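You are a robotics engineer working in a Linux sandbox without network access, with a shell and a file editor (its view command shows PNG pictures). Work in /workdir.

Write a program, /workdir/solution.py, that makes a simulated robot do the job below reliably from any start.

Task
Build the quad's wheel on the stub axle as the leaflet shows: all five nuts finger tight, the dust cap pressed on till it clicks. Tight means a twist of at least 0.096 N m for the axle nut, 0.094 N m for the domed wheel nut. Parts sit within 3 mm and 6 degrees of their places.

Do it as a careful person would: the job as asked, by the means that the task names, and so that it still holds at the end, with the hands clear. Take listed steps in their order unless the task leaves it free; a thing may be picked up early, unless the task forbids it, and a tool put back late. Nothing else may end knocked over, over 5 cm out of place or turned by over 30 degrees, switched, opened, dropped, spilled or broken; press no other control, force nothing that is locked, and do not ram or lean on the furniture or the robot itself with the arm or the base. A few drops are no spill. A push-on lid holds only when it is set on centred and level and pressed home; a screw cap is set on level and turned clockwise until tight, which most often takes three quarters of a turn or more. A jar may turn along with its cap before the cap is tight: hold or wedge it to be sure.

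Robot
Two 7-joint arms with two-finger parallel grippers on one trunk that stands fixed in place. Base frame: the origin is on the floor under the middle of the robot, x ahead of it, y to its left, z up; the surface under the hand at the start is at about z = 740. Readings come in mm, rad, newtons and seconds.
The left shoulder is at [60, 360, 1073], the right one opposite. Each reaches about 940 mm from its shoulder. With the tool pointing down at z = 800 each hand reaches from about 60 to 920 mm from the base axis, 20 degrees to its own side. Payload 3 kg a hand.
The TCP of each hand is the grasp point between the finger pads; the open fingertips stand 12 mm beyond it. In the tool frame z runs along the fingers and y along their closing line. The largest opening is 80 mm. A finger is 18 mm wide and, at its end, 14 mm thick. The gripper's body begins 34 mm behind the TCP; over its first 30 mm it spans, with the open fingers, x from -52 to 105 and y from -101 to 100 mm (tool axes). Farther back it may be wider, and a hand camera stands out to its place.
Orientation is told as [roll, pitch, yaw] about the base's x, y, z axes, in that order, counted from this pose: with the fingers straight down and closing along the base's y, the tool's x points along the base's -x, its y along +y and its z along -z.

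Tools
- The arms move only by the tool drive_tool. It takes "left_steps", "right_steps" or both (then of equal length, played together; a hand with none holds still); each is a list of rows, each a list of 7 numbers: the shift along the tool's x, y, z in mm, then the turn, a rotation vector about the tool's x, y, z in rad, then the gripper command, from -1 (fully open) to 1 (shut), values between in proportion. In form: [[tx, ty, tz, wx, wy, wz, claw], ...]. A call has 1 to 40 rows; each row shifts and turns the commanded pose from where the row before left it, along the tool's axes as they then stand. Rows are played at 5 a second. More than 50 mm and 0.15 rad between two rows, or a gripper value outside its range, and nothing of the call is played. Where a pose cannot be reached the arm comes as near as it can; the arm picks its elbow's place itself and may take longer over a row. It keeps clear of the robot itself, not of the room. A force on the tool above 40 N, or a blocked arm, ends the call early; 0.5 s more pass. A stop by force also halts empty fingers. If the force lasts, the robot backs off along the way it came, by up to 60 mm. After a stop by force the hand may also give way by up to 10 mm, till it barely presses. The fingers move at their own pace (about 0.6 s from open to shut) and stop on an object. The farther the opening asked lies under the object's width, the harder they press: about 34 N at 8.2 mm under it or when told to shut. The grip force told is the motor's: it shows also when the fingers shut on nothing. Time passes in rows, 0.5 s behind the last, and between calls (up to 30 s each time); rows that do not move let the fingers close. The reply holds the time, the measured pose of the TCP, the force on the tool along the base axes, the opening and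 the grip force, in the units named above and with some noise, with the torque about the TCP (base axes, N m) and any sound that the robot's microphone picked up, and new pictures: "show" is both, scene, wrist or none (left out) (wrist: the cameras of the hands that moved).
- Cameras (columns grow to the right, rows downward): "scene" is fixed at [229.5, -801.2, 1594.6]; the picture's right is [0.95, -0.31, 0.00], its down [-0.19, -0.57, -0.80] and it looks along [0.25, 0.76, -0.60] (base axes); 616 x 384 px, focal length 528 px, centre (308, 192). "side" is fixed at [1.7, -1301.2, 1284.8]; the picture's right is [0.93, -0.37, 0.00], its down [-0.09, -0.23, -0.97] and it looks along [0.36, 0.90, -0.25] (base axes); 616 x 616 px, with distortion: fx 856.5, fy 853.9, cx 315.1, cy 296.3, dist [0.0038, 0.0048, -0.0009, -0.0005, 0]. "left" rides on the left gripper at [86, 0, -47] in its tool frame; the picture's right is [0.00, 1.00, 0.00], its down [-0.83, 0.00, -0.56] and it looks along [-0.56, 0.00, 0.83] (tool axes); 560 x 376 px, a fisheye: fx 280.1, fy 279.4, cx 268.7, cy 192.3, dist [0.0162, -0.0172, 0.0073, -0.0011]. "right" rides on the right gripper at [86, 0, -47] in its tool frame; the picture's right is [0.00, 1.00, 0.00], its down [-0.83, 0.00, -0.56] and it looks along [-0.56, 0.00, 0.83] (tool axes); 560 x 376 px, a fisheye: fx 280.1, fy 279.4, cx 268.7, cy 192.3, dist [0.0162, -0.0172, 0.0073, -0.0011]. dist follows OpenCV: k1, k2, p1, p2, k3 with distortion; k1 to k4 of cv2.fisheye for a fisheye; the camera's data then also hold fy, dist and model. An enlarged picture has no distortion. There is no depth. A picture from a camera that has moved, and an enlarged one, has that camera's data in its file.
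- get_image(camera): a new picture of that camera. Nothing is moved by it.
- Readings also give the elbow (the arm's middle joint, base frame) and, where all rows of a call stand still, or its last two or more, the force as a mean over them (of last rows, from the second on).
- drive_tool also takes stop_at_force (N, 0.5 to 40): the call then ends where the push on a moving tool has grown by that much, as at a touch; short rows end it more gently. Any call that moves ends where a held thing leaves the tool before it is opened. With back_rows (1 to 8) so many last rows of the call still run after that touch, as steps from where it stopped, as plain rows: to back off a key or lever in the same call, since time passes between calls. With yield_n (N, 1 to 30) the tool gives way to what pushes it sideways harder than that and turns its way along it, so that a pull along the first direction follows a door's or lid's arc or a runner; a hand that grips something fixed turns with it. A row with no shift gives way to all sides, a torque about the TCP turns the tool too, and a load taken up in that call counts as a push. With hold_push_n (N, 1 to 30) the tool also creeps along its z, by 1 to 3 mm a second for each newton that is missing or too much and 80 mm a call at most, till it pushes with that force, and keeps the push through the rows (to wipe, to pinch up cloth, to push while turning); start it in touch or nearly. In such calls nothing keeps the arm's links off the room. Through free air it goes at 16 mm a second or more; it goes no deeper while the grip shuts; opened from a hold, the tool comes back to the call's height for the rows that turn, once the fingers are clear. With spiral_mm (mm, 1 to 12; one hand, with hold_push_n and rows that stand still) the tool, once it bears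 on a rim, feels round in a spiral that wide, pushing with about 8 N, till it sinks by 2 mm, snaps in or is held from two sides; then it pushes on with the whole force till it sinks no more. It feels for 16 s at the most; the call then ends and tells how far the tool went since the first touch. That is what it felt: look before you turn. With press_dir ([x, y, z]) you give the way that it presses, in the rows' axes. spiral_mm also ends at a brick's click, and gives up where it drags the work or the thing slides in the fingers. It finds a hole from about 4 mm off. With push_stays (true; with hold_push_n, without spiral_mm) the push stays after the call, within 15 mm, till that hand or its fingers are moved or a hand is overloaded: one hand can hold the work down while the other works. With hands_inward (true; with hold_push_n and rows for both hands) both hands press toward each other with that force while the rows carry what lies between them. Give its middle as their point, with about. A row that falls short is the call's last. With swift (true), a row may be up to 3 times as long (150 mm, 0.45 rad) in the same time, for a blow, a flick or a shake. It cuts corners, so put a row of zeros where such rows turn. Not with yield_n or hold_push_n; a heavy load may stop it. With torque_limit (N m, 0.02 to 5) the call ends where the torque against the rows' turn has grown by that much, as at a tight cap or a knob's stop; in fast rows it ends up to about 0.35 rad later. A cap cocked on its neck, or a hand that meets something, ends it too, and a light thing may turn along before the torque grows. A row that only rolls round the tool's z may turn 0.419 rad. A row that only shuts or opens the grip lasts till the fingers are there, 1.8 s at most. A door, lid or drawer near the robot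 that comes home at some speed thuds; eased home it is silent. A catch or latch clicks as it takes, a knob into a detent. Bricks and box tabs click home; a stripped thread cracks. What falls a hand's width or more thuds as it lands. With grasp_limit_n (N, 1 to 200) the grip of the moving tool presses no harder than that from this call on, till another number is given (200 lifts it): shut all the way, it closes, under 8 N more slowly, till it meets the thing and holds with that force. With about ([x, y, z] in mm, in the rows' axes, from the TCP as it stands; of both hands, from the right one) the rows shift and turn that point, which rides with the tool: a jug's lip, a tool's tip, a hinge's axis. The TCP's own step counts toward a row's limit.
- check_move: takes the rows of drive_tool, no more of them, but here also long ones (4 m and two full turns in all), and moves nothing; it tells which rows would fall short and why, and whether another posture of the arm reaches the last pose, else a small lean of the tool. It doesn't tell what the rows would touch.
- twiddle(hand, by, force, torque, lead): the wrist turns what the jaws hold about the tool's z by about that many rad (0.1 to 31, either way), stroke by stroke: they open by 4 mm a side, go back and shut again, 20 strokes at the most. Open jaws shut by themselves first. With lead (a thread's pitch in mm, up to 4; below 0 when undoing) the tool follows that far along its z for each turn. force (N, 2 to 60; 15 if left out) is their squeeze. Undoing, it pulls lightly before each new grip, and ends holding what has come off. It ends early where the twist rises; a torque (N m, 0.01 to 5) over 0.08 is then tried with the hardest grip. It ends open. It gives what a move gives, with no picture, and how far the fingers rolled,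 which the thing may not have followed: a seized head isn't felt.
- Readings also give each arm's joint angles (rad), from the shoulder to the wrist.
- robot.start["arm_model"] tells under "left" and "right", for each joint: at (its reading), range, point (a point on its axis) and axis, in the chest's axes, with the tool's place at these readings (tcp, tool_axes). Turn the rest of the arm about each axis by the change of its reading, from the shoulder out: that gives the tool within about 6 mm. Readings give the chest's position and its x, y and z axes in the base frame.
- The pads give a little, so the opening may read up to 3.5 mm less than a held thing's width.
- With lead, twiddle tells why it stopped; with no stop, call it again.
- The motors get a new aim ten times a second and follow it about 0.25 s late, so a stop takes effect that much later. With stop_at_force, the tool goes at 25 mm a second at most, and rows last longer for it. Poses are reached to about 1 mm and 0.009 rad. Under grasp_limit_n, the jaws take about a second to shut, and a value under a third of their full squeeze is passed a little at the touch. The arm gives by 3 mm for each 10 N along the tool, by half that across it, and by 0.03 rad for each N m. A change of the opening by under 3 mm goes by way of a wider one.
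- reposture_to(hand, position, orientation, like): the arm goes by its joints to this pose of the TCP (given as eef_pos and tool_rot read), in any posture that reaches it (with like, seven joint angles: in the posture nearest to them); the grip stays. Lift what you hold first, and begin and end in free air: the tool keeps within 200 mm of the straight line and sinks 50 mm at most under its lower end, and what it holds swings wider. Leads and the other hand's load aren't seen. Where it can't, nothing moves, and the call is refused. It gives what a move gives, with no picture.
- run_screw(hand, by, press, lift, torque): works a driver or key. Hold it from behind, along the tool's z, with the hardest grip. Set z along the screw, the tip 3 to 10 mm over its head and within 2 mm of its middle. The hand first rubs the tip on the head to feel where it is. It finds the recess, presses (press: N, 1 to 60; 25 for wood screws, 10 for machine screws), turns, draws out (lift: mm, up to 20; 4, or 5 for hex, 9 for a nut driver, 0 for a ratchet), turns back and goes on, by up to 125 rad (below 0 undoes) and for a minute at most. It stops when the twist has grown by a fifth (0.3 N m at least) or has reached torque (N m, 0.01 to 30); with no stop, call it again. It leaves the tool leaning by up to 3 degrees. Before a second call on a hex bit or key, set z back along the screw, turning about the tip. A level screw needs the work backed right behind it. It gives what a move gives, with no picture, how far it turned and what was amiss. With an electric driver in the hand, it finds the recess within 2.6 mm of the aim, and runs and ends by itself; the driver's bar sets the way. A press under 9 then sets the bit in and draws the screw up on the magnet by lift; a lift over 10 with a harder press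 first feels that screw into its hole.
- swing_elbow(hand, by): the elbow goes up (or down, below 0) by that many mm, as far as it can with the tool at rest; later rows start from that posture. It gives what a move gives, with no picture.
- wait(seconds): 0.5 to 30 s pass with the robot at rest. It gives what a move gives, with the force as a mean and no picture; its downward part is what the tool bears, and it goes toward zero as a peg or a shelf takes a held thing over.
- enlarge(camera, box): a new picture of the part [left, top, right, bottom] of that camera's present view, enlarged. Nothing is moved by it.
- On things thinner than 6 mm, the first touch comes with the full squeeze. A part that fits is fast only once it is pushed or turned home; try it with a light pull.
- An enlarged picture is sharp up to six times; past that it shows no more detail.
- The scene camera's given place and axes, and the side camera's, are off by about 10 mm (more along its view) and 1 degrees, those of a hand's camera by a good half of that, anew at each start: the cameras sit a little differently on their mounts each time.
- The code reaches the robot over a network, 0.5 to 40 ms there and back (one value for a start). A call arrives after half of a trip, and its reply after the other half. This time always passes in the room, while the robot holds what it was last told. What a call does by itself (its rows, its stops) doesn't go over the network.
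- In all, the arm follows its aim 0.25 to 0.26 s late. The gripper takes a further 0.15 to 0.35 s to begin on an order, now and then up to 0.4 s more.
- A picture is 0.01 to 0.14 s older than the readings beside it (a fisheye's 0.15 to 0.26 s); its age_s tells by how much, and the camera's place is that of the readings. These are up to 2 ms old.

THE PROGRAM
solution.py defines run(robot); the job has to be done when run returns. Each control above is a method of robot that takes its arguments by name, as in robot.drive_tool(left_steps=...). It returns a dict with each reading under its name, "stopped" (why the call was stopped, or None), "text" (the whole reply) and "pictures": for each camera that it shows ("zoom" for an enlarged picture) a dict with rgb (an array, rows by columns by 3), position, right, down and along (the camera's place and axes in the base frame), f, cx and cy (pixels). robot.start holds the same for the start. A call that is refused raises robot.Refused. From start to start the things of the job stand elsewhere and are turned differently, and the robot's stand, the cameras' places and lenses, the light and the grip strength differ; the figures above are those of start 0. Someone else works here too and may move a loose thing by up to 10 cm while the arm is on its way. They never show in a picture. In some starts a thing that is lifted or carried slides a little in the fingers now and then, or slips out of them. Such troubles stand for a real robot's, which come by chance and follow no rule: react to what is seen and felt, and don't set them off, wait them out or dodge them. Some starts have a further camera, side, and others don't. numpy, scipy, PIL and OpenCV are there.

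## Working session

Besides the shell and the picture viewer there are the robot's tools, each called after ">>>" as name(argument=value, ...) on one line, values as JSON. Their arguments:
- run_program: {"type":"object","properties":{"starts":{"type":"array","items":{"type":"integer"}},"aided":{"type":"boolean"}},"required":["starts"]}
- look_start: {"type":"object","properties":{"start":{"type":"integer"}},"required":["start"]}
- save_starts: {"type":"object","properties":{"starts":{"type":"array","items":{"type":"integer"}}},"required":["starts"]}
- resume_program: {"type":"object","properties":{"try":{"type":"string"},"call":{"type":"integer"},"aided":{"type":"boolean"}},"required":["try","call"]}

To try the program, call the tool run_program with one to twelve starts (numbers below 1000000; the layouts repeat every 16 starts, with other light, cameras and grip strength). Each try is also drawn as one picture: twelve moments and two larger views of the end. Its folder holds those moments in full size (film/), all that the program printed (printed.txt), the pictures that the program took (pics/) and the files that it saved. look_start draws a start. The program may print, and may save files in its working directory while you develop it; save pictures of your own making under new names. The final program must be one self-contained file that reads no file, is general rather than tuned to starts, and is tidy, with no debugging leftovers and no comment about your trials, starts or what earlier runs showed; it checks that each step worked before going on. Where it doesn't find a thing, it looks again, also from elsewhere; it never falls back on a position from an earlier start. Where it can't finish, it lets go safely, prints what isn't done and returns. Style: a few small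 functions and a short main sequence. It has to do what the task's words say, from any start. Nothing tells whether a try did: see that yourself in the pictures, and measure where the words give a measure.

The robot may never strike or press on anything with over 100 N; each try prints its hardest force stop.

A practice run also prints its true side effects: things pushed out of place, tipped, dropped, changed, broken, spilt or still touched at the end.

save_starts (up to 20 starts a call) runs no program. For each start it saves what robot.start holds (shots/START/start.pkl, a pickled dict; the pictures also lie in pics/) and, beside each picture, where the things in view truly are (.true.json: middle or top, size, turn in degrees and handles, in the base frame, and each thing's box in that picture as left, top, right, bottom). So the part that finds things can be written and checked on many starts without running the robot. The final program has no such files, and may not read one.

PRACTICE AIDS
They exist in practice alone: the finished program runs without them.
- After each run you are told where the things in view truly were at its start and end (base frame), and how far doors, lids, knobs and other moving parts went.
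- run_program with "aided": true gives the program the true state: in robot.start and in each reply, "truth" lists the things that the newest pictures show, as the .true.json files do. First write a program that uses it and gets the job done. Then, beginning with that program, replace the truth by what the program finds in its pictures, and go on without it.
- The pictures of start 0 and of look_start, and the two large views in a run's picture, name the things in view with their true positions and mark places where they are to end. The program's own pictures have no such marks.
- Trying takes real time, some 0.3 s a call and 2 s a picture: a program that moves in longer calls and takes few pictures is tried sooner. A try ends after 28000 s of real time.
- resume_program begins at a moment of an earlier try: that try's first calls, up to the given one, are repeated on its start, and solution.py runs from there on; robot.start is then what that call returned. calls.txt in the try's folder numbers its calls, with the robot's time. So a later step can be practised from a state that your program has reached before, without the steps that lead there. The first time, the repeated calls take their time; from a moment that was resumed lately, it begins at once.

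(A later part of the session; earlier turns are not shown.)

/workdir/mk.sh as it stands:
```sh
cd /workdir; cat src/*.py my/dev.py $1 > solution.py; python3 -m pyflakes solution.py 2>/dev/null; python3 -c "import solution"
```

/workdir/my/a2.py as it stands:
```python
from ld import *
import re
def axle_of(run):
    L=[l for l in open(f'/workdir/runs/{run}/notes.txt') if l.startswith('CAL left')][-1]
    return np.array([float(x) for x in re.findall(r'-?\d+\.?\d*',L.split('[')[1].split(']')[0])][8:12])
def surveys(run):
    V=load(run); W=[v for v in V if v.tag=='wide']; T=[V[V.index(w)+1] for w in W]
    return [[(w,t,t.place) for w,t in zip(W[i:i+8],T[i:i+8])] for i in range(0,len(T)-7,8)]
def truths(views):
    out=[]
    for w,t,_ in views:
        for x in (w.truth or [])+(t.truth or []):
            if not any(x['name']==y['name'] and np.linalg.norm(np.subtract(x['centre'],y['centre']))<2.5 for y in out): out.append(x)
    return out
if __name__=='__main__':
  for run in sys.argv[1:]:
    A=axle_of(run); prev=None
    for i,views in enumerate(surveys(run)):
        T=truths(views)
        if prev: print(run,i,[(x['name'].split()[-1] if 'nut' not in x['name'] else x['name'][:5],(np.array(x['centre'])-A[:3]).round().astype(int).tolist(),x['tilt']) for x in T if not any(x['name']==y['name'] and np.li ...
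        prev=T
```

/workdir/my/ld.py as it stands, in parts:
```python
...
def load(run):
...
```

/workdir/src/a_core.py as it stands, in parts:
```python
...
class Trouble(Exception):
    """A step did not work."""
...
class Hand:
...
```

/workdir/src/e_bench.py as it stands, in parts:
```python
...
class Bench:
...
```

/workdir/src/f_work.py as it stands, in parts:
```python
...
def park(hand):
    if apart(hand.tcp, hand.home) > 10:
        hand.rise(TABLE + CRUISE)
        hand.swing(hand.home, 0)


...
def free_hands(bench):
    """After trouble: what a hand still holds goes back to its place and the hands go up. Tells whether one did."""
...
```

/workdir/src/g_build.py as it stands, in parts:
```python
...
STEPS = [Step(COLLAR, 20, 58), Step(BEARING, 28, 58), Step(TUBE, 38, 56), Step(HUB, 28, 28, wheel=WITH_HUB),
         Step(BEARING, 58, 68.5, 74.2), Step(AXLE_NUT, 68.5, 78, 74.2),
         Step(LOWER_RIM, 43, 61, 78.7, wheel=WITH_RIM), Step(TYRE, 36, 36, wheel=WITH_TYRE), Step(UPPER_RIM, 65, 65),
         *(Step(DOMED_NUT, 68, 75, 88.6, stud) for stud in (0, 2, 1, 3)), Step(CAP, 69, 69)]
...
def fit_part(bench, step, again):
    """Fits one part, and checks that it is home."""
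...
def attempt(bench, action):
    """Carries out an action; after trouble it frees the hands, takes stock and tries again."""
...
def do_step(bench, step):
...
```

```bash
cd /workdir; cat src/g_build.py; cat my/dev.py; cat my/t15.py; cat my/nt.sh; ls runs
```

```text
# ---------------------------------------------------------------- building the wheel

ENTRY = 89                                      # a part's underside just over the axle's tip
STROKE = 5 * np.pi / 3                          # five flats of a nut: nearly all that the wrist can roll
TIGHT = 0.135                                   # N m; well over what is asked, for the readings are noisy
NUT_PLAY = 6.5                                  # how far the fingers open beyond a nut to go back
ASTRIDE = 13                                    # an opening that passes both the axle and the lower rim half's bore
TRIES = 8
HUB_TOP = replace(HUB, edges=HUB.edges[1:] + [four_rings(3, 68)])       # the boss, and the studs or the nuts on them
ASIDE = [radius * heading(2.4 * k) for k, radius in enumerate(0.45 * np.sqrt(np.arange(22)))]


@dataclass
class Step:
    """A part to be fitted. Heights are above the table."""
    kind: Kind
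    seat: float                                 # its underside when it is home
    depth: float                                # its underside when the hand has taken it as far as it can
    lowest: float = 0                           # how low the fingertips may go there
    stud: int = None
    wheel: tuple = None                         # what stands on the plate afterwards


STEPS = [Step(COLLAR, 20, 58), Step(BEARING, 28, 58), Step(TUBE, 38, 56), Step(HUB, 28, 28, wheel=WITH_HUB),
         Step(BEARING, 58, 68.5, 74.2), Step(AXLE_NUT, 68.5, 78, 74.2),
         Step(LOWER_RIM, 43, 61, 78.7, wheel=WITH_RIM), Step(TYRE, 36, 36, wheel=WITH_TYRE), Step(UPPER_RIM, 65, 65),
         *(Step(DOMED_NUT, 68, 75, 88.6, stud) for stud in (0, 2, 1, 3)), Step(CAP, 69, 69)]
THREADS = {AXLE_NUT: (1.5, 5.5), DOMED_NUT: (1.25, 19)}     # the pitch, and how high the fingertips turn the nut


def target(bench, step):
    """Where on the table's plane the step's part belongs."""
    if bench.hub is None or step.kind is AXLE_NUT:
        return bench.axle
    return np.r_[(bench.hub if step.stud is None else studs(bench.hub)[step.stud])[:2], bench.axle[2]]


def easy_yaw(hand, place):
    """A yaw near the present one that leaves the wrist room to turn either way."""
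    return np.clip(hand.yaw - hand.bearing(hand.tcp), -2.4, 0.9) + hand.bearing(place)


def look_at_wheel(bench, place, radius, turn):
    """Two pictures of a place on the wheel, from either side."""
    hand, views = bench.left, []
    hand.rise(bench.axle[2] + 135, step=15)
    yaw = easy_yaw(hand, bench.axle) + turn
    for side in (-1, 1):
        hand.go(bench.axle + 150 * UP + attitude(yaw) @ [-25, 55 * side, 0], yaw, rest=3)
        views.append(hand.look(place, radius))
        views[-1].axle = bench.axle
    return views


def track_hub(bench, views):
    """Notes the hub's pose, for it has play and turns freely; tells whether the pictures show it."""
    pose, share = best_fit(views, HUB_TOP, bench.axle + 28 * UP, free=(0, 1, 2, 3))
    say(bench, "  hub", pose[:3] - bench.axle, round(np.degrees(pose[3])), round(share, 2))  # dev
    if share > 0.38:
        bench.hub = np.r_[pose[:3], nearest(pose[3], bench.hub[3], np.pi / 2), 0, 0]
    return share > 0.38


def find_on_wheel(bench, step):
    """The pose of the step's part on the wheel, if any: on its seat or, by a second look, caught higher up."""
    kind = step.kind
    for turn, top in ((0, step.seat), (-0.8, AXLE_TIP)):
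        middle, half = (step.seat + top + kind.height) / 2, min(kind.radius, 63) + 12 + (top - step.seat) / 2
        TAG[0] = "wheel " + kind.name  # dev
        views = look_at_wheel(bench, bench.axle + middle * UP, half if bench.hub is None else max(half, 55), turn)
        if bench.hub is None or track_hub(bench, views):
            pose, share = max((best_fit(views, kind, target(bench, step) + z * UP, free=(0, 1, 2, 3))
                               for z in np.arange(step.seat, top + 1, 3)), key=lambda found: found[1])
            coloured = max(colour_share(view, kind, pose[:3]) for view in views) > 0.35
            say(bench, "inspect", kind.name, pose[:3] - target(bench, step) - step.seat * UP, round(share, 2), coloured, truth_near(bench, pose, 5)[-2:])  # dev
            if apart(pose, target(bench, step)) < 3 and (share > 0.62 if kind in THREADS else share > 0.5 and coloured):
                return pose
    return None


def is_home(bench, step, pose):
    return pose is not None and abs(pose[2] - bench.axle[2] - step.seat) < (1.5 if step.kind in THREADS else 2.5)


def work_yaw(bench, step, turn):
    """The hand's yaw on the wheel, for a part that is turned by `turn` in the hand."""
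    hand, place = bench.left, target(bench, step)
    if step.kind in THREADS:
        return hand.bearing(place) + 1.85
    if bench.hub is None:
        return easy_yaw(hand, place)
    return nearest(bench.hub[3] - (turn if step.kind.period else np.pi / 4), easy_yaw(hand, place), np.pi / 2)


def bring(bench, step):
    """Fetches the step's part and holds it just over its place."""
    hand, kind = bench.left, step.kind
    fetch(bench, kind)
    tcp = carry(bench, hand, target(bench, step) + ENTRY * UP, work_yaw(bench, step, held_pose(hand)[3] - hand.yaw))
    held = held_pose(hand)
    TAG[0] = "held " + kind.name  # dev
    pose, share = fit([hand.look(held[:3] + kind.height / 2 * UP, min(kind.radius, 70) + 12)], kind, held)
    say(bench, "held", kind.name, (pose[:3] - held[:3]) @ hand.R, round(pose[3] - held[3], 2), round(share, 2), "w", hand.width, held[:3] - [0, 0, 740], truth_held(bench, kind, held))  # dev
    if share < 0.45 or apart(pose, held) > 2.2:
        raise Trouble(f"the {kind.name} has slid in the fingers")
    hand.go(tcp, step=10)


def take_on_wheel(bench, step, pose):
    """Grips a part where it is caught on the wheel."""
    hand, kind = bench.left, step.kind
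    tips = max(pose[2] + kind.tips, bench.axle[2] + step.lowest + 0.3)
    yaw = work_yaw(bench, step, 0)
    if kind.period:
        yaw = nearest(pose[3] + kind.period / 2, yaw - kind.period / 2, kind.period)
    hand.grip(kind.width + NUT_PLAY if kind in THREADS else max(ASTRIDE, opening(kind, kind.width)))
    hand.go([*pose[:2], bench.axle[2] + 125 + TIP], yaw)
    hand.trim(np.r_[pose[:2], max(pose[2] + kind.height, bench.axle[2] + AXLE_TIP) + 3 + TIP], yaw)
    close_on(kind, pose, Grasp(hand, np.r_[pose[:2], tips + TIP], yaw, np.zeros(3), kind.width))


def sink(bench, step):
    """Lowers the held part to its depth. Where it catches on an edge, it is lifted and tried a little aside."""
    hand = bench.left
    end = target(bench, step) + step.depth * UP - attitude(hand.yaw) @ hand.load.offset
    aim, edge, tries = end, np.inf, 0
    while hand.lower(aim - UP, 3.5, step=1) and hand.tcp[2] > end[2] + 2.2:
        say(bench, "  peck", hand.tcp - end, hand.force)  # dev
        if hand.tcp[2] < edge - 2.5:
            end, edge, tries = aim, hand.tcp[2], 0
        if tries >= 9 and held_pose(hand)[2] < bench.axle[2] + 60:
            return                              # it is well on the axle, and will settle once it is let go
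        if tries == len(ASIDE):
            raise Trouble(f"the {step.kind.name} did not go down")
        aim, tries = end + ASIDE[tries], tries + 1
        hand.move([*aim[:2], hand.tcp[2] + 2], rest=0)
    say(bench, "sunk", held_pose(hand)[:3] - target(bench, step) - step.depth * UP, hand.force)  # dev


def let_go(bench, step):
    """Releases the part. The hub and its bearing are first centred on the axle, the lower rim half on the hub."""
    hand, middle = bench.left, bench.hub if step.kind is LOWER_RIM else bench.axle
    if step.kind in (HUB, BEARING, LOWER_RIM) and bench.hub is not None:
        hand.trim(np.r_[middle[:2] - (hand.R @ hand.load.offset)[:2], hand.tcp[2]], within=0.4)
    release(hand)


def catch_thread(bench, step):
    """Turns the held nut on its thread till a light pull shows that it has caught; returns how far it has to go."""
    hand, first = bench.left, bench.left.yaw
    for _ in range(3):
        sink(bench, step)
        hand.roll(work_yaw(bench, step, 0) - STROKE, hold_push_n=3, torque_limit=0.1)
        way = held_pose(hand)[2] - bench.axle[2] - step.seat
        say(bench, "first", round(way, 1), round(hand.yaw - first, 2), hand.force, CALLS[-1][-1][:100])  # dev
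        if hand.move(hand.tcp + 4 * UP, step=1, stop_at_force=3):
            return way
        hand.roll(first)
    raise Trouble(f"the {step.kind.name} did not catch its thread")


def regrip(hand, kind, tcp, yaw, within):
    hand.grip(kind.width + NUT_PLAY)
    hand.roll(yaw)
    hand.trim(tcp, yaw, within=within)
    hand.grip(0)
    if abs(hand.width - kind.width) > 3:
        NOTES.append(f"width {hand.width}")  # dev
        hand.grip(kind.width + NUT_PLAY)
        raise Trouble(f"the fingers missed the {kind.name}")


def tighten(hand):
    """Turns on in small steps till the wrist feels the twist of a tight nut; tells whether it came."""
    twists = [0, 0]
    while len(twists) < 16 and np.mean(twists[-3:]) < TIGHT and (len(twists) < 7 or max(twists[-4:]) > 0.05):
        hand.drive([[0, 0, -0.3 * (hand.force[2] > 2), 0, 0, 0.05], [0] * 6])
        twists.append(hand.twist * (hand.force[2] < 3))     # fingers that rub on the wheel feel a twist too
        NOTES.append(f"      tw {hand.twist} w {hand.width} z {hand.tcp[2] - 752:.1f} F {hand.force}")  # dev
    NOTES.append(f"   twists {twists[2:]} w {hand.width} z {hand.tcp[2] - 752:.1f} F {hand.force}")  # dev
    return np.mean(twists[-3:]) >= TIGHT


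def run_down(bench, step, way):
    """Turns a started nut down in quick strokes; where one meets resistance, the nut is tried for tight."""
    hand, kind, place = bench.left, step.kind, target(bench, step)
    (pitch, hold), first, stopped = THREADS[kind], work_yaw(bench, step, 0), False
    for _ in range(20):
        drawn = 0 if stopped else np.clip(way, 0, pitch * STROKE / TURN)        # the nut draws the fingers down
        tips, yaw = max(step.seat + way + hold, step.lowest + drawn), nearest(hand.yaw, first - 0.45, np.pi / 3)
        regrip(hand, kind, place + (tips + TIP) * UP, yaw, 0.4 if way < 2.5 else 0.9)
        if stopped and tighten(hand):
            return hand.grip(kind.width + NUT_PLAY)
        z0 = hand.tcp[2] - TIP - bench.axle[2]  # dev
        stopped = hand.roll(first - STROKE, torque_limit=0.1)
        way -= pitch * (yaw - hand.yaw) / TURN
        say(bench, "  stroke", (hand.tcp - place)[:2], "tips", round(tips, 1), round(z0, 1), round(hand.tcp[2] - TIP - bench.axle[2], 1), "way", round(way, 1), round(hand.yaw - yaw, 2), hand.width, hand.twist, hand.force, stopped)  # dev
    hand.grip(kind.width + NUT_PLAY)
    raise Trouble(f"the {kind.name} did not come tight")


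def press_home(bench, step):
    """Presses on the cap with shut fingers till it has clicked."""
    hand, top = bench.left, target(bench, step) + (step.seat + CAP.height + TIP) * UP
    hand.rise(top[2] + 12, step=12)
    hand.grip(0)
    for force in (22, 32):
        hand.go(top + 7 * UP, step=15)
        hand.move(top - 16 * UP, step=1.2, stop_at_force=force)
        say(bench, "press", hand.tcp - top, hand.force, CALLS[-1][-1][:60], hand.heard)  # dev
        hand.rise(top[2] + 20, step=12)
        if "snap" in hand.heard or "click" in hand.heard:
            return hand.grip(45)
    raise Trouble("the dust cap did not click")


def left_on_wheel(bench, step):
    """The pose of the step's part if trouble has left it on the wheel. A rim half that hides the studs comes off."""
    pose = find_on_wheel(bench, step)
    if pose is None or not bench.missing(step.kind):
        return None
    if step.kind in (LOWER_RIM, UPPER_RIM) and not is_home(bench, step, pose):
        take_on_wheel(bench, step, pose)
        set_down(bench, bench.left, bench.free_spot(Part(step.kind, pose), bench.left.load.grasp))
        return left_on_wheel(bench, step)
    return pose


def fit_part(bench, step, again):
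    """Fits one part, and checks that it is home."""
    hand, kind = bench.left, step.kind
    pose = left_on_wheel(bench, step) if again else None
    if kind in THREADS or not is_home(bench, step, pose):
        bring(bench, step) if pose is None else take_on_wheel(bench, step, pose)
        hand.heard = ""
        if kind in THREADS:
            run_down(bench, step, catch_thread(bench, step))
        else:
            sink(bench, step)
            let_go(bench, step)
    if kind is CAP:
        press_home(bench, step)
    if not is_home(bench, step, find_on_wheel(bench, step)):
        raise Trouble(f"the {kind.name} is not on its seat")


def attempt(bench, action):
    """Carries out an action; after trouble it frees the hands, takes stock and tries again."""
    for tries in range(TRIES):
        try:
            if tries and not free_hands(bench):
                tidy_up(bench)
            return action(tries > 0)
        except Trouble as trouble:
            say(bench, "TROUBLE", trouble, CALLS[-1][-1][:150], bench.left.tcp)  # dev
            if tries == TRIES - 1:
                raise
            print(f"Trying again: {trouble}.")


def prepare(left, right):
    """Calibrates both wrist cameras on the plate and takes stock of the bench."""
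    park(right)
    TAG[0] = "cal"  # dev
    bench = Bench(left, right, locate_plate(left))
    park(left)
    TAG[0] = "calR"  # dev
    calibrate(right, look_at_plate(right, bench.plate), bench.plate)
    while bench.surveys < 2 and any(bench.missing(kind) for kind in KINDS):
        survey(bench)
    return bench


def do_step(bench, step):
    if step.wheel:
        attempt(bench, lambda again: make_room(bench, step.kind, step.wheel))
    if step.kind is HUB:
        bench.hub = np.r_[bench.axle, 0, 0, 0]
    attempt(bench, lambda again: fit_part(bench, step, again))
    bench.due[step.kind] -= 1
    bench.wheel = step.wheel or bench.wheel


def run(robot):
    hands, bench, steps = [Hand(robot, side) for side in ("left", "right")], None, list(STEPS)
    try:
        bench = prepare(*hands)
        while steps:
            do_step(bench, steps[0])
            steps.pop(0)
    except (Trouble, robot.Refused) as trouble:
        print(f"Stopped: {trouble}. Not fitted: {', '.join(step.kind.name for step in steps)}.")
    with suppress(Trouble, robot.Refused):
        if bench:
            free_hands(bench)
        for hand in hands:
            park(hand)


# ---- dev only
import pickle
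np.set_printoptions(precision=2,suppress=True,linewidth=170)
LOG=[]; CALLS=[]; TAG=[""]; TRUTH={}
_look=Hand.look
class _Spy:
    def __init__(s,robot): s.r=robot; s.start=robot.start; s.t=0; s.last=robot.start; s.Refused=robot.Refused; s.truth=[]
    def __getattr__(s,k):
        f=getattr(s.r,k)
        def g(**a):
            s.last=f(**a); s.t=s.last.get("t",s.t)
            if k=="enlarge": s.truth=s.last.get("truth") or []
            else:
                ex=" | ".join(l for l in s.last["text"].split("\n") if l and not l.startswith(("left_","right_","t:","chest","left joints","right joints")))
                CALLS.append((k,{x:(y if "steps" not in x else (len(y),np.sum(y,0).round(2).tolist())) for x,y in a.items()},TAG[0],{x:y for x,y in s.last.items() if x not in ("pictures","text")},ex))
            return s.last
        return g
def look(self,place,radius):
    v=_look(self,place,radius); r=self.robot.last; pic=dict(r["pictures"]["zoom"]); pic["jpg"]=cv2.imencode(".png",pic.pop("rgb"))[1]
    LOG.append(dict(tag=TAG[0] if TAG[0]!="survey" else "wide" if radius==400 else "tile",pic=pic,tcp=self.tcp,width=self.width,error=self.error.copy(),place=np.array(place),truth=r.get("truth"),t=self.robot.t,side=self.side,shade=self.table_shade,load=self.load and (self.load.kind.name,self.load.offset)))
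    return v
Hand.look=look
NOTES=[]
def say(bench,*a):
    NOTES.append(" ".join(str(x) for x in (round(bench.left.robot.t),)+a))
def truth_near(bench,pose,r=12):
    return [(t["name"][-8:],t["centre"][:2],t["foot_top_z"][0]-740,t["yaw"],t["tilt"]) for t in bench.left.robot.truth if apart(t["centre"],pose)<r]
def dump():
    pickle.dump(LOG,open("log.pkl","wb")); pickle.dump(CALLS,open("calls.pkl","wb")); open("notes.txt","w").write("\n".join(NOTES)+"\n")
_run=run
def run(robot):
    robot=_Spy(robot)
    try: _run(robot)
    finally: dump(); print("t",robot.t)
def truth_held(bench,kind,pose):
    return [(t["centre"][:2],t["foot_top_z"][0]-740,t["tilt"]) for t in bench.left.robot.truth if apart(t["centre"],pose)<12 and t["foot_top_z"][0]>820]

def _drop(bench,kind):
    best=None
    for part in [p for p in bench.parts if p.kind is kind]:
        g=bench.grasp(bench.left,kind,part.pose,bench.posts([part]))
        if g.gap>3 and (best is None or g.gap>best[1].gap): best=part,g
    if not best: return say(bench,"skip",kind.name)
    part,grasp=best; hand=grasp.hand
    take(bench,part,grasp)
    lean=lean_to(hand.bearing(hand.tcp),0.6)
    hand.go(hand.tcp,lean=lean); hand.go(hand.tcp-30*UP,lean=lean); release(hand); hand.rise(bench.axle[2]+CRUISE)
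def _truth(bench,key):
    T=bench.left.robot.get_image(camera="left").get("truth") or []
    say(bench,"TRUTH",[(t["centre"],t["tilt"],t["yaw"]) for t in T if key in t["name"]])
def _run(robot):
    global survey
    bench=prepare(Hand(robot,"left"),Hand(robot,"right"))
    real=survey
    for kind,lying in ((TUBE,LYING_TUBE),(CAP,LYING_CAP)):
        fake=replace(kind,becomes=lying); [p for p in bench.parts if p.kind is kind][0].kind=fake
        try:
            while any(p.kind is fake for p in bench.parts):
                part=[p for p in bench.parts if p.kind is fake][0]
                survey=lambda b: b.parts.append(Part(lying,part.pose))
                turn_over(bench,part)
        except Trouble as e: say(bench,"TROUBLE",e); free_hands(bench); real(bench)
    survey=real
    try: _drop(bench,DOMED_NUT)
    except Trouble as e: say(bench,"TROUBLE",e); free_hands(bench)
    survey(bench)
    for kind,key in ((TUBE,"tube"),(DOMED_NUT,"wheel nut"),(CAP,"cap")):
        for _ in range(5):
            fallen=[p for p in bench.parts if p.kind.becomes and p.kind.upright() is kind]
            if not fallen: break
            try: turn_over(bench,fallen[0])
            except Trouble as e:
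                say(bench,"TROUBLE",e,CALLS[-1][-1][:150])
                if not free_hands(bench): survey(bench)
                if "no free" in str(e) or "no hand" in str(e): break
    park(bench.left)
grep -v "  peck\|  stroke\|^CAL\|^TOUCH\|  hub \|twists" runs/$1/notes.txt | sed -e 's/  */ /g' -e 's/stopped in row [0-9]* (left hand)://' -e 's/; the commanded pose[a-z A-Z,'"'"']*//' | cut -c1-${2:-150}
002_start0
003_start0
004_start0
005_start0
006_start0
007_start0
008_start0
009_start0
010_start0
011_start0
011_start2
011_start3
012_start0
012_start1
012_start10
012_start12
012_start13
012_start14
012_start3
012_start6
012_start8
012_start9
013_start1
013_start12
013_start6
013_start9
014_start0
014_start13
014_start14
014_start8
015_start1
015_start6
015_start8
015_start9
016_start1
016_start12
016_start14
016_start6
017_start0
018_start0
019_start0
020_start0
021_start0
022_start13
022_start2
022_start3
022_start8
023_start13
023_start2
023_start3
023_start8
024_start1
024_start12
024_start6
024_start9
025_start1
025_start12
025_start3
025_start8
026_start0
026_start14
026_start6
026_start9
027_start10
027_start4
027_start5
027_start7
028_start18
028_start23
028_start27
028_start29
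029_start15
029_start39
029_start43
029_start45
030_start31
030_start36
030_start55
030_start59
```

```bash
cd /workdir; grep "^CAL\|^TOUCH" runs/030_start55/notes.txt runs/030_start59/notes.txt; sh my/nt.sh 030_start55 170 | head -40; echo; sh my/nt.sh 030_start59 170 | tail -42; sed -n 236,246p runs/030_start55/calls.txt | cut -c1-200; sed -n 495,505p runs/030_start59/calls.txt | cut -c1-200; cat my/pl.py
```

```text
runs/030_start55/notes.txt:CAL left [ -4.01   2.31   2.8  -14.54  -6.73  -9.49   0.01   2.32 687.79 245.1  739.76   1.57] 9 35 35.0 0.30
runs/030_start55/notes.txt:TOUCH 740.00 [ 0.  -0.3 -0.2]
runs/030_start55/notes.txt:CAL left [ -3.98   2.25   2.65 -14.71  -6.5  -10.13  -0.12   2.13 687.81 245.09 740.     1.57] 9 35 35.0 0.31
runs/030_start55/notes.txt:CAL right [  1.85  -2.42  -3.7   -8.5   -7.92   1.17   0.3    1.64 687.81 245.09 740.     1.57] 5 19 19.0 0.17
runs/030_start59/notes.txt:CAL left [ -4.63  -5.2    3.58  -0.23   0.91   3.66  -1.54   1.82 737.98 244.84 739.21   1.57] 8 31 31.0 0.26
runs/030_start59/notes.txt:TOUCH 739.90 [ 0.3 -0.6  0.5]
runs/030_start59/notes.txt:CAL left [ -4.54  -5.42   3.07  -0.66   1.48   3.33  -1.86   1.63 737.93 244.79 739.9    1.57] 8 31 31.0 0.35
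runs/030_start59/notes.txt:CAL right [  3.03  -2.87  -7.55  -1.61   8.47   1.98  -2.     0.48 737.93 244.79 739.9    1.57] 4 15 15.0 0.28
110 survey: missing [] []
147 hover brass collar left [498.09 347.18 740. ] [ 0.23 -0.64 0. ] 0.97 lean 0.00
161 held brass collar [-0.2 -0.23 -0. ] 0.0 0.86 w 21.1 [687.28 245.42 105.1 ] [([687.0, 245.0], 105.0, 0)]
170 sunk [ 0.03 -0.55 -1.3 ] [-0.3 -0.4 0.2]
177 inspect brass collar [ 0.68 0.06 -0.98] 0.8 True [('s collar', [688.0, 245.0], 20.0, 39.0, 0)]
184 hover wheel bearing left [499.67 163.92 740. ] [-0.07 0.24 0. ] 0.90 lean 0.00
199 held wheel bearing [ 0.15 -0.13 0. ] 0.0 0.75 w 30.7 [687.27 245.48 105.1 ] [([688.0, 245.0], 105.0, 0)]
211 sunk [-0.4 0.14 -2.1 ] [ 1.1 -0.3 0.5]
217 inspect wheel bearing [-0.02 0.27 -0.84] 0.81 True [('s collar', [688.0, 245.0], 20.0, 39.0, 0), (' bearing', [688.0, 245.0], 28.0, -160.0, 0)]
226 hover distance tube left [557.11 470.35 740. ] [0. 0. 0.] 0.00 lean 0.00
228 hover distance tube left [557.11 470.35 740. ] [0. 0. 0.] 0.00 lean 0.00
229 TROUBLE the distance tube is no longer where it was seen [555.8 471.8 934.6]
260 survey: missing [] []
293 hover distance tube left [476.08 462.61 740. ] [-0. -0.13 0. ] 0.97 lean 0.01
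310 held distance tube [-0.11 -0.26 -0. ] 0.0 0.67 w 17.0 [688.29 246.29 105.3 ] [([688.0, 246.0], 105.0, 0)]
322 sunk [-0.02 0.11 -0.9 ] [ 1.9 -0.8 0. ]
328 inspect distance tube [ 0.11 0.18 -0.93] 0.76 True [('nce tube', [688.0, 245.0], 38.0, -56.0, 0), (' bearing', [688.0, 245.0], 28.0, -160.0, 0)]
336 hover wheel hub left [688.33 -76.81 740. ] [ 0.17 0.4 -0.01] 0.75 lean 0.00
350 TROUBLE the wheel hub slipped out of the fingers  the held thing left the tool[688.9 145.9 895.4]
386 survey: missing ['wheel hub'] []
422 inspect wheel hub [-0.46 -0.65 6.17] 0.4 True [('nce tube', [688.0, 245.0], 38.0, -56.0, 0), (' bearing', [688.0, 245.0], 28.0, -160.0, 0)]
422 TROUBLE no wheel hub was found [749.7 252.7 889.9]
476 survey: missing ['wheel hub'] []
514 TROUBLE no wheel hub was found [748. 248.5 888.1]
548 survey: missing ['wheel hub'] []
588 inspect wheel hub [-0.2 -0.49 6.75] 0.38 True [('nce tube', [688.0, 245.0], 38.0, -56.0, 0), (' bearing', [688.0, 245.0], 28.0, -160.0, 0)]
588 TROUBLE no wheel hub was found [748.6 247.1 887.6]
639 survey: missing ['wheel hub'] []
678 inspect wheel hub [ 0.72 -0.7 -1.29] 0.39 True [('nce tube', [688.0, 245.0], 38.0, -56.0, 0), (' bearing', [688.0, 245.0], 28.0, -160.0, 0)]
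678 TROUBLE no wheel hub was found [746.4 251.1 889.4]
736 survey: missing ['wheel hub'] []
775 inspect wheel hub [-0.11 -0.72 0.94] 0.38 True [('nce tube', [688.0, 245.0], 38.0, -56.0, 0), (' bearing', [688.0, 245.0], 28.0, -160.0, 0)]
775 TROUBLE no wheel hub was found [748.9 249.5 890.3]

448 hover wheel bearing left [583.39 246.99 739.9 ] [-0.27 0.35 0. ] 0.95 lean 0.00
460 held wheel bearing [ 0.2 -0.07 0. ] 0.0 0.81 w 29.9 [738.5 243.9 105.2] [([739.0, 243.0], 105.0, 0)]
467 sunk [-0.61 -0.28 0. ] [ 0.4 -0.3 0.4]
480 inspect wheel bearing [-0.55 0.42 -1.31] 0.62 True [(' bearing', [738.0, 245.0], 58.0, 136.0, 0), ('heel hub', [739.0, 245.0], 28.0, 135.0, 0)]
488 hover axle nut left [527.52 294.34 739.9 ] [0.1 0.25 0.02] 0.96 lean 0.01
505 held axle nut [ 0.87 -0.14 0. ] -0.0 0.97 w 16.3 [739.31 243.96 104.2 ] [([739.0, 244.0], 104.0, 0)]
510 sunk [-0.16 0.59 0. ] [-0.4 1.4 0.2]
514 first 8.0 -5.24 [-0.3 2.8 2.3] 
 tw 0.17 w 15.9 z 74.6 F [ 0.4 -0.1 -0.1]
 tw 0.16 w 15.9 z 74.6 F [ 0.3 -0.3 0.9]
 tw 0.41 w 16.3 z 74.6 F [-0.3 -0.2 -0.3]
608 inspect axle nut [-0.18 0.19 -0.89] 0.98 True [('heel hub', [738.0, 245.0], 28.0, 138.0, 0), ('axle nut', [738.0, 245.0], 68.0, 6.0, 0)]
608 ferry domed nut [731.46 357.65] to [596.93 361.79] gap 11.0
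622 hover domed nut left [731.19 357.8 739.9 ] [-0.26 0.14 0.02] 0.81 lean 0.11
640 ferry lower rim half [831.21 49.68] to [776.93 73.79] gap 30.7
653 hover lower rim half left [830.68 49.32 739.9 ] [-0.53 -0.36 0.02] 0.99 lean 0.30
691 hover lower rim half left [776.75 73.32 739.9 ] [-0.18 -0.47 0.07] 0.96 lean 0.00
708 held lower rim half [ 0.07 -0.29 0. ] -0.02 0.92 w 16.2 [738.72 245.41 103. ] [([739.0, 246.0], 103.0, 180)]
716 sunk [-0.42 -0.59 0.2 ] [-1.2 0.2 2.2]
722 inspect lower rim half [ 0.09 0.25 -1.39] 0.34 True [('rim half', [739.0, 245.0], 61.0, -52.0, 180), ('axle nut', [738.0, 245.0], 68.0, 6.0, 0)]
728 inspect lower rim half [ 0.12 0.71 17.31] 0.97 True [('rim half', [739.0, 245.0], 61.0, -52.0, 180), ('axle nut', [738.0, 245.0], 68.0, 6.0, 0)]
728 TROUBLE the lower rim half is not on its seat [786.6 280.9 889.1]
776 survey: missing ['lower rim half'] []
796 inspect lower rim half [ 0.34 0.33 -1.11] 0.34 True [('rim half', [739.0, 245.0], 61.0, -52.0, 180), ('axle nut', [738.0, 245.0], 68.0, 6.0, 0)]
803 inspect lower rim half [ 0.22 1.21 17.54] 0.96 True [('rim half', [739.0, 245.0], 61.0, -52.0, 180), ('axle nut', [738.0, 245.0], 68.0, 6.0, 0)]
829 TROUBLE the fingers met something on their way to the lower rim half stops so far: 1, the hardest at 40 N |  the force on the tool passed its limit at 40 N (the readi
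865 survey: missing ['lower rim half'] []
886 inspect lower rim half [ 0.18 0.29 -1.71] 0.37 True [('rim half', [739.0, 245.0], 61.0, -52.0, 180), ('axle nut', [738.0, 245.0], 68.0, 6.0, 0)]
893 inspect lower rim half [ 0.21 1.17 17.14] 0.95 True [('rim half', [739.0, 245.0], 61.0, -52.0, 180), ('axle nut', [738.0, 245.0], 68.0, 6.0, 0)]
918 TROUBLE the fingers met something on their way to the lower rim half stops so far: 1, the hardest at 40 N |  the force on the tool changed by as much as was asked[738
956 survey: missing ['lower rim half'] []
977 inspect lower rim half [ 0.11 0.25 -0.7 ] 0.34 True [('rim half', [739.0, 245.0], 61.0, -52.0, 180), ('axle nut', [738.0, 245.0], 68.0, 6.0, 0)]
984 inspect lower rim half [ 0.9 1.06 16.95] 0.95 True [('rim half', [739.0, 245.0], 61.0, -52.0, 180), ('axle nut', [738.0, 245.0], 68.0, 6.0, 0)]
1009 TROUBLE the fingers met something on their way to the lower rim half stops so far: 1, the hardest at 40 N |  the force on the tool changed by as much as was asked[73
1046 survey: missing ['lower rim half'] []
1067 inspect lower rim half [ 0.48 0.37 -0.99] 0.34 True [('rim half', [739.0, 245.0], 61.0, -52.0, 180), ('axle nut', [738.0, 245.0], 68.0, 6.0, 0)]
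1073 inspect lower rim half [ 1.15 0.99 17.67] 0.93 True [('rim half', [739.0, 245.0], 61.0, -52.0, 180), ('axle nut', [738.0, 245.0], 68.0, 6.0, 0)]
1098 TROUBLE the fingers met something on their way to the lower rim half stops so far: 1, the hardest at 40 N |  the force on the tool changed by as much as was asked[73
1135 survey: missing ['lower rim half'] []
1155 inspect lower rim half [ 0.26 0.44 -1.36] 0.32 True [('rim half', [739.0, 245.0], 61.0, -52.0, 180), ('axle nut', [738.0, 245.0], 68.0, 6.0, 0)]
1162 inspect lower rim half [ 0.07 0.89 17.51] 0.95 True [('rim half', [739.0, 245.0], 61.0, -52.0, 180), ('axle nut', [738.0, 245.0], 68.0, 6.0, 0)]
1186 TROUBLE the fingers met something on their way to the lower rim half stops so far: 1, the hardest at 40 N |  the force on the tool changed by as much as was asked[73
236 341.8 s drive_tool
237 342.8 s drive_tool
238 343.7 s drive_tool
239 345.3 s drive_tool
240 346.2 s drive_tool
241 347.6 s drive_tool
242 349.9 s drive_tool
243 350.8 s drive_tool
244 352.5 s drive_tool
245 354.6 s reposture_to
246 359.4 s reposture_to
495 707.9 s drive_tool
496 707.9 s enlarge
497 709.1 s drive_tool
498 712.6 s drive_tool
499 716.2 s drive_tool
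500 717.5 s drive_tool
501 718.6 s drive_tool
502 720.1 s drive_tool
503 720.1 s enlarge
504 721.9 s drive_tool
505 721.9 s enlarge
from a2 import *
import time,os
def robot_for(run):
    s=int(run.split('start')[1])
    class R: start=pickle.load(open(f'/workdir/shots/{s%16}/start.pkl','rb'))
    return R
def bench_for(run,k=0):
    R=robot_for(run); L,Rh=Hand(R,'left'),Hand(R,'right'); b=Bench(L,Rh,axle_of(run)); f=f'/workdir/my/cache/{run}_{k}.pkl'
    if os.path.exists(f):
        parts=pickle.load(open(f,'rb'))[0]; b.parts=[Part((STANDING+LYING)[i],p) for i,p in parts]; b.map_floor(surveys(run)[k])
    else:
        views=surveys(run)[k]; t=time.time(); b.take_stock(views); b.map_floor(views); print('stock time',round(time.time()-t,1))
        pickle.dump(([((STANDING+LYING).index(p.kind),p.pose) for p in b.parts],),open(f,'wb'))
    return b
out=[]
def take(bench,part,grasp): bench.parts.remove(part); grasp.hand.load=Load(part.kind,np.zeros(3),0,part.pose,grasp); out.append([part.kind.name[-9:],grasp.hand.side[0],round(float(grasp.gap)),round(float(np.linalg.norm(grasp.lean)),2)])
def set_down(bench,hand,pose): bench.parts.append(Part(hand.load.kind,pose)); out[-1].append(('->',(hand.load.origin[:2]-bench.axle[:2]).round().astype(int).tolist(),(pose[:2]-bench.axle[:2]).round().astype(int).tolist()))
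ns.update(take=take,set_down=set_down,say=lambda *a:None)
if __name__=='__main__':
  os.makedirs('/workdir/my/cache',exist_ok=True)
  for run in sys.argv[1:]:
    b=bench_for(run); out.clear(); t=time.time(); print(run,'missing',[k.name for k in KINDS if b.missing(k)],[p.kind.name for p in b.parts if p.kind.becomes])
    try:
        for step in STEPS:
            if step.wheel: ns['make_room'](b,step.kind,step.wheel)
            ns['fetch'](b,step.kind); b.due[step.kind]-=1; b.wheel=step.wheel or b.wheel
    except Trouble as e: print('   FAIL',e)
    print('   ',round(time.time()-t,1),'s; direct gaps',[o[2] for o in out if len(o)==4])
    for o in out:
        if len(o)>4: print('      ',o)
```

```bash
cd /workdir; cat > my/mkres.py <<'EOF'
# usage: mkres.py run n_done n_steps [load kind x y] -> my/res.py
import sys,pickle,re,numpy as np
run,done,count=sys.argv[1],int(sys.argv[2]),int(sys.argv[3])
L=pickle.load(open(f'/workdir/runs/{run}/log.pkl','rb'))
cal=[l for l in open(f'/workdir/runs/{run}/notes.txt') if l.startswith('CAL')]
nums=lambda l:[float(x) for x in re.search(r'\[(.*?)\]',l).group(1).split()]
left=[e for e in L if e['side']=='left'][-1]; right=[e for e in L if e['side']=='right'][-1]
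s=int(run.split('start')[1]); st=pickle.load(open(f'/workdir/shots/{s%16}/start.pkl','rb'))
extra=sys.argv[4] if len(sys.argv)>4 else ''
open('/workdir/my/res.py','w').write(f'''
def _run(robot):
    robot.start=dict(robot.start); robot.start.setdefault("arm_model",{ {k:dict(point=[list(map(float,st['arm_model'][k]['point'][0]))]) for k in ('left','right')} })
    left,right=Hand(robot,"left"),Hand(robot,"right")
    left.error,right.error=np.array({left['error'].tolist()}),np.array({nums(cal[2])[:8]})
    left.table_shade=right.table_shade=np.array({left['shade'].tolist()})
    left.claw=float(np.clip(1-left.width/40,-1,1))
    bench=Bench(left,right,np.array({nums(cal[1])[8:]})); bench.surveys=1
    for step in STEPS[:{done}]:
        bench.due[step.kind]-=1; bench.wheel=step.wheel or bench.wheel
    if {done}>=3: bench.hub=np.r_[bench.axle,0,0,0]
    {extra}
    first=[True]
    def action(again):
        if first.pop() if first else False: raise Trouble("resumed")
        fit_part(bench,STEPS[{done}],again)
    try:
        attempt(bench,action); bench.due[STEPS[{done}].kind]-=1; bench.wheel=STEPS[{done}].wheel or bench.wheel
        for step in STEPS[{done}+1:{done}+{count}]: do_step(bench,step)
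    except Trouble as e: print("Stopped",e)
    free_hands(bench); park(left)
''')
EOF
python3 my/mkres.py 030_start55 3 2 'bench.loads[HUB]=Load(HUB,np.zeros(3),42,None,None,left.tcp)'; cat my/res.py | head -12; sh mk.sh my/res.py
```

```text
def _run(robot):
    robot.start=dict(robot.start); robot.start.setdefault("arm_model",{'left': {'point': [[60.0, 360.0, 0.0]]}, 'right': {'point': [[60.0, -360.0, 0.0]]}})
    left,right=Hand(robot,"left"),Hand(robot,"right")
    left.error,right.error=np.array([-3.975952035896872, 2.2482973818167458, 2.650314105774333, -14.709264824957852, -6.504669229671613, -10.130605575672769, -0.1193898959755377, 2.12525425939115]),np.array([1.85, -2.42, -3.7, -8.5, -7.92, 1.17, 0.3, 1.64])
    left.table_shade=right.table_shade=np.array([4.763452529907227, 4.977665901184082, 4.898172378540039])
    left.claw=float(np.clip(1-left.width/40,-1,1))
    bench=Bench(left,right,np.array([687.81, 245.09, 740.0, 1.57])); bench.surveys=1
    for step in STEPS[:3]:
        bench.due[step.kind]-=1; bench.wheel=step.wheel or bench.wheel
    if 3>=3: bench.hub=np.r_[bench.axle,0,0,0]
    bench.loads[HUB]=Load(HUB,np.zeros(3),42,None,None,left.tcp)
```

>>> resume_program(try="030_start55", call=242, aided=true)

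```text
start 55: the program crashed; ended at 354 s after 0 calls; force stops 0; side effects: none; picture: runs/031_start55/film.png
truly, at the start (base frame, mm): brass collar middle [498.0, 347.0, 744.0], turned 54.0 degrees; distance tube middle [557.0, 470.0, 750.0], turned -35.0 degrees; wheel bearing middle [569.0, 323.0, 745.0], turned 112.0 degrees; wheel bearing middle [500.0, 164.0, 745.0], turned -173.0 degrees; wheel hub middle [688.0, -77.0, 766.0], turned -91.0 degrees; red rim half middle [786.0, 77.0, 751.0], turned -93.0 degrees; red rim half middle [618.0, 90.0, 751.0], turned -101.0 degrees; knobbly tyre middle [727.0, 445.0, 769.0], turned 89.0 degrees; axle nut middle [782.0, 173.0, 745.0], turned -2.0 degrees; domed wheel nut middle [600.0, -99.0, 754.0], turned -138.0 degrees; domed wheel nut middle [519.0, 66.0, 754.0], turned -176.0 degrees; domed wheel nut middle [790.0, 217.0, 754.0], turned -29.0 degrees; domed wheel nut middle [845.0, -123.0, 754.0], turned -115.0 degrees; black dust cap middle [595.0, -47.0, 753.0], turned 112.0 degrees; copper-wound armature middle [748.0, -187.0, 809.0], turned -90.0 degrees; brass brush holder middle [571.0, -162.0, 747.0], turned 5.0 degrees
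truly, at the end (base frame, mm): brass collar middle [688.0, 245.0, 764.0], turned 45.0 degrees; distance tube middle [688.0, 245.0, 788.0], turned -55.0 degrees; wheel bearing middle [569.0, 323.0, 745.0], turned 112.0 degrees; wheel bearing middle [688.0, 245.0, 773.0], turned -160.0 degrees; wheel hub middle [715.0, 143.0, 773.0], turned -74.0 degrees; red rim half middle [786.0, 77.0, 751.0], turned -93.0 degrees; red rim half middle [618.0, 90.0, 751.0], turned -101.0 degrees; knobbly tyre middle [727.0, 445.0, 769.0], turned 89.0 degrees; axle nut middle [782.0, 173.0, 745.0], turned -2.0 degrees; domed wheel nut middle [600.0, -99.0, 754.0], turned -138.0 degrees; domed wheel nut middle [519.0, 66.0, 754.0], turned -176.0 degrees; domed wheel nut middle [790.0, 217.0, 754.0], turned -29.0 degrees; domed wheel nut middle [845.0, -123.0, 754.0], turned -115.0 degrees; black dust cap middle [595.0, -47.0, 753.0], turned 112.0 degrees; wheel leaflet middle [1016.0, 325.0, 873.0], turned -87.0 degrees; copper-wound armature middle [748.0, -187.0, 809.0], turned -90.0 degrees
t 0
Traceback (most recent call last):
  File "solution.py", line 1404, in attempt
    return action(tries > 0)
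  File "solution.py", line 1501, in action
    if first.pop() if first else False: raise Trouble("resumed")
                                        ^^^^^^^^^^^^^^^^^^^^^^^^
<run_path>.Trouble: resumed

During handling of the above exception, another exception occurred:

Traceback (most recent call last):
  File "solution.py", line 1483, in run
    try: _run(robot)
         ~~~~^^^^^^^
  File "solution.py", line 1504, in _run
    attempt(bench,action); bench.due[STEPS[3].kind]-=1; bench.wheel=STEPS[3].wheel or bench.wheel
    ~~~~~~~^^^^^^^^^^^^^^
  File "solution.py", line 1406, in attempt
    say(bench, "TROUBLE", trouble, CALLS[-1][-1][:150], bench.left.tcp)  # dev
                                   ~~~~~^^^^
IndexError: list index out of range
```

```bash
cd /workdir; sed -i 's/^    first=\[True\]/    first=[True]; left.drive([[0]*6])/' my/mkres.py; python3 my/mkres.py 030_start55 3 2 'bench.loads[HUB]=Load(HUB,np.zeros(3),42,None,None,left.tcp)'; sh mk.sh my/res.py
```

```text
(no output)
```

>>> resume_program(try="030_start55", call=242, aided=true)

```text
start 55: the program ran to its end; ended at 482 s after 87 calls; force stops 0; side effects: none; picture: runs/032_start55/film.png
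truly, at the start (base frame, mm): brass collar middle [498.0, 347.0, 744.0], turned 54.0 degrees; distance tube middle [557.0, 470.0, 750.0], turned -35.0 degrees; wheel bearing middle [569.0, 323.0, 745.0], turned 112.0 degrees; wheel bearing middle [500.0, 164.0, 745.0], turned -173.0 degrees; wheel hub middle [688.0, -77.0, 766.0], turned -91.0 degrees; red rim half middle [786.0, 77.0, 751.0], turned -93.0 degrees; red rim half middle [618.0, 90.0, 751.0], turned -101.0 degrees; knobbly tyre middle [727.0, 445.0, 769.0], turned 89.0 degrees; axle nut middle [782.0, 173.0, 745.0], turned -2.0 degrees; domed wheel nut middle [600.0, -99.0, 754.0], turned -138.0 degrees; domed wheel nut middle [519.0, 66.0, 754.0], turned -176.0 degrees; domed wheel nut middle [790.0, 217.0, 754.0], turned -29.0 degrees; domed wheel nut middle [845.0, -123.0, 754.0], turned -115.0 degrees; black dust cap middle [595.0, -47.0, 753.0], turned 112.0 degrees; copper-wound armature middle [748.0, -187.0, 809.0], turned -90.0 degrees; brass brush holder middle [571.0, -162.0, 747.0], turned 5.0 degrees
truly, at the end (base frame, mm): brass collar middle [688.0, 245.0, 764.0], turned 45.0 degrees; distance tube middle [688.0, 245.0, 788.0], turned -55.0 degrees; wheel bearing middle [688.0, 245.0, 803.0], turned 135.0 degrees; wheel bearing middle [688.0, 245.0, 773.0], turned -165.0 degrees; wheel hub middle [688.0, 245.0, 794.0], turned -77.0 degrees; red rim half middle [786.0, 77.0, 751.0], turned -93.0 degrees; red rim half middle [618.0, 90.0, 751.0], turned -101.0 degrees; knobbly tyre middle [727.0, 445.0, 769.0], turned 89.0 degrees; axle nut middle [782.0, 173.0, 745.0], turned -2.0 degrees; domed wheel nut middle [600.0, -99.0, 754.0], turned -138.0 degrees; domed wheel nut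 middle [519.0, 66.0, 754.0], turned -176.0 degrees; domed wheel nut middle [790.0, 217.0, 754.0], turned -29.0 degrees; domed wheel nut middle [845.0, -123.0, 754.0], turned -115.0 degrees; black dust cap middle [595.0, -47.0, 753.0], turned 112.0 degrees; motor bearing middle [508.0, -397.0, 745.0], turned -90.0 degrees; motor bearing middle [508.0, -332.0, 745.0], turned -90.0 degrees
Trying again: resumed.
t 482.5
```

```bash
cd /workdir; sh my/nt.sh 032_start55 220; python3 my/mkres.py 030_start59 6 2; sh mk.sh my/res.py
```

```text
356 TROUBLE resumed [687.2 243. 892.8]
390 leaning wheel hub [687.7 242.3 893.1] [687.36 246.42 767.5 1.01 0.01 0.01] 0.84 [('s collar', [688.0, 245.0], 20.0, 45.0, 0), ('nce tube', [688.0, 245.0], 38.0, -55.0, 0), (' bearing', [688.0, 245.0], 28.0, -165.0, 0
390 survey: missing ['wheel hub'] []
423 inspect wheel hub [-0.04 0.04 -0.58] 0.85 True [(' bearing', [688.0, 245.0], 28.0, -165.0, 0), ('heel hub', [688.0, 246.0], 28.0, -77.0, 0)]
429 inspect wheel hub [-0.03 0.02 -0.23] 0.82 True [(' bearing', [688.0, 245.0], 28.0, -165.0, 0), ('heel hub', [688.0, 246.0], 28.0, -77.0, 0)]
438 hover wheel bearing left [568.15 323.33 740. ] [ 0.07 -0.36 0. ] 0.93 lean 0.00
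457 held wheel bearing [ 0. -0.27 -0. ] 0.0 0.8 w 30.2 [687.72 246.15 104.3 ] [([688.0, 246.0], 104.0, 0)]
464 sunk [-0.23 -0.18 -0.6 ] [0.2 0. 0.7]
478 inspect wheel bearing [-0.3 -0.23 -0.65] 0.62 True [(' bearing', [688.0, 245.0], 28.0, -165.0, 0), ('heel hub', [688.0, 245.0], 28.0, -77.0, 0)]
```

>>> resume_program(try="030_start59", call=501, aided=true)

```text
start 59: the program ran to its end; ended at 1307 s after 371 calls; force stops 0; side effects: none; picture: runs/033_start59/film.png
truly, at the start (base frame, mm): brass collar middle [842.0, 232.0, 744.0], turned -56.0 degrees; distance tube middle [831.0, 176.0, 750.0], turned 110.0 degrees; wheel bearing middle [572.0, -5.0, 745.0], turned 128.0 degrees; wheel bearing middle [584.0, 247.0, 745.0], turned 151.0 degrees; wheel hub middle [684.0, -63.0, 766.0], turned 130.0 degrees; red rim half middle [831.0, 50.0, 751.0], turned -100.0 degrees; red rim half middle [637.0, 126.0, 751.0], turned -177.0 degrees; knobbly tyre middle [739.0, 500.0, 769.0], turned -93.0 degrees; axle nut middle [528.0, 295.0, 745.0], turned -120.0 degrees; domed wheel nut middle [539.0, -105.0, 754.0], turned -65.0 degrees; domed wheel nut middle [731.0, 358.0, 754.0], turned -132.0 degrees; domed wheel nut middle [578.0, -119.0, 754.0], turned 33.0 degrees; domed wheel nut middle [791.0, -114.0, 754.0], turned -122.0 degrees; black dust cap middle [527.0, 136.0, 753.0], turned -22.0 degrees; brass brush holder middle [561.0, -162.0, 747.0], turned -10.0 degrees; brass brush holder middle [561.0, -217.0, 747.0], turned 10.0 degrees
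truly, at the end (base frame, mm): brass collar middle [738.0, 245.0, 764.0], turned -51.0 degrees; distance tube middle [738.0, 245.0, 788.0], turned 113.0 degrees; wheel bearing middle [738.0, 245.0, 773.0], turned 176.0 degrees; wheel bearing middle [738.0, 245.0, 803.0], turned 135.0 degrees; wheel hub middle [739.0, 245.0, 794.0], turned 135.0 degrees; red rim half middle [737.0, 244.0, 812.0], turned -52.0 degrees; red rim half middle [637.0, 126.0, 751.0], turned -177.0 degrees; knobbly tyre middle [739.0, 500.0, 769.0], turned -93.0 degrees; axle nut middle [738.0, 245.0, 813.0], turned 6.0 degrees; domed wheel nut middle [539.0, -105.0, 754.0], turned -65.0 degrees; domed wheel nut middle [598.0, 362.0, 754.0], turned -134.0 degrees; domed wheel nut middle [578.0, -119.0, 754.0], turned 33.0 degrees; domed wheel nut middle [791.0, -114.0, 754.0], turned -122.0 degrees; black dust cap middle [527.0, 136.0, 753.0], turned -22.0 degrees; motor bearing middle [558.0, -397.0, 745.0], turned -90.0 degrees; motor bearing middle [558.0, -332.0, 745.0], turned -90.0 degrees
Trying again: resumed.
Trying again: the fingers met something on their way to the lower rim half.
Trying again: the fingers met something on their way to the lower rim half.
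Trying again: the fingers met something on their way to the lower rim half.
Trying again: the fingers met something on their way to the lower rim half.
Trying again: the fingers met something on their way to the lower rim half.
Trying again: the fingers met something on their way to the lower rim half.
Stopped the fingers met something on their way to the lower rim half
t 1306.8
```

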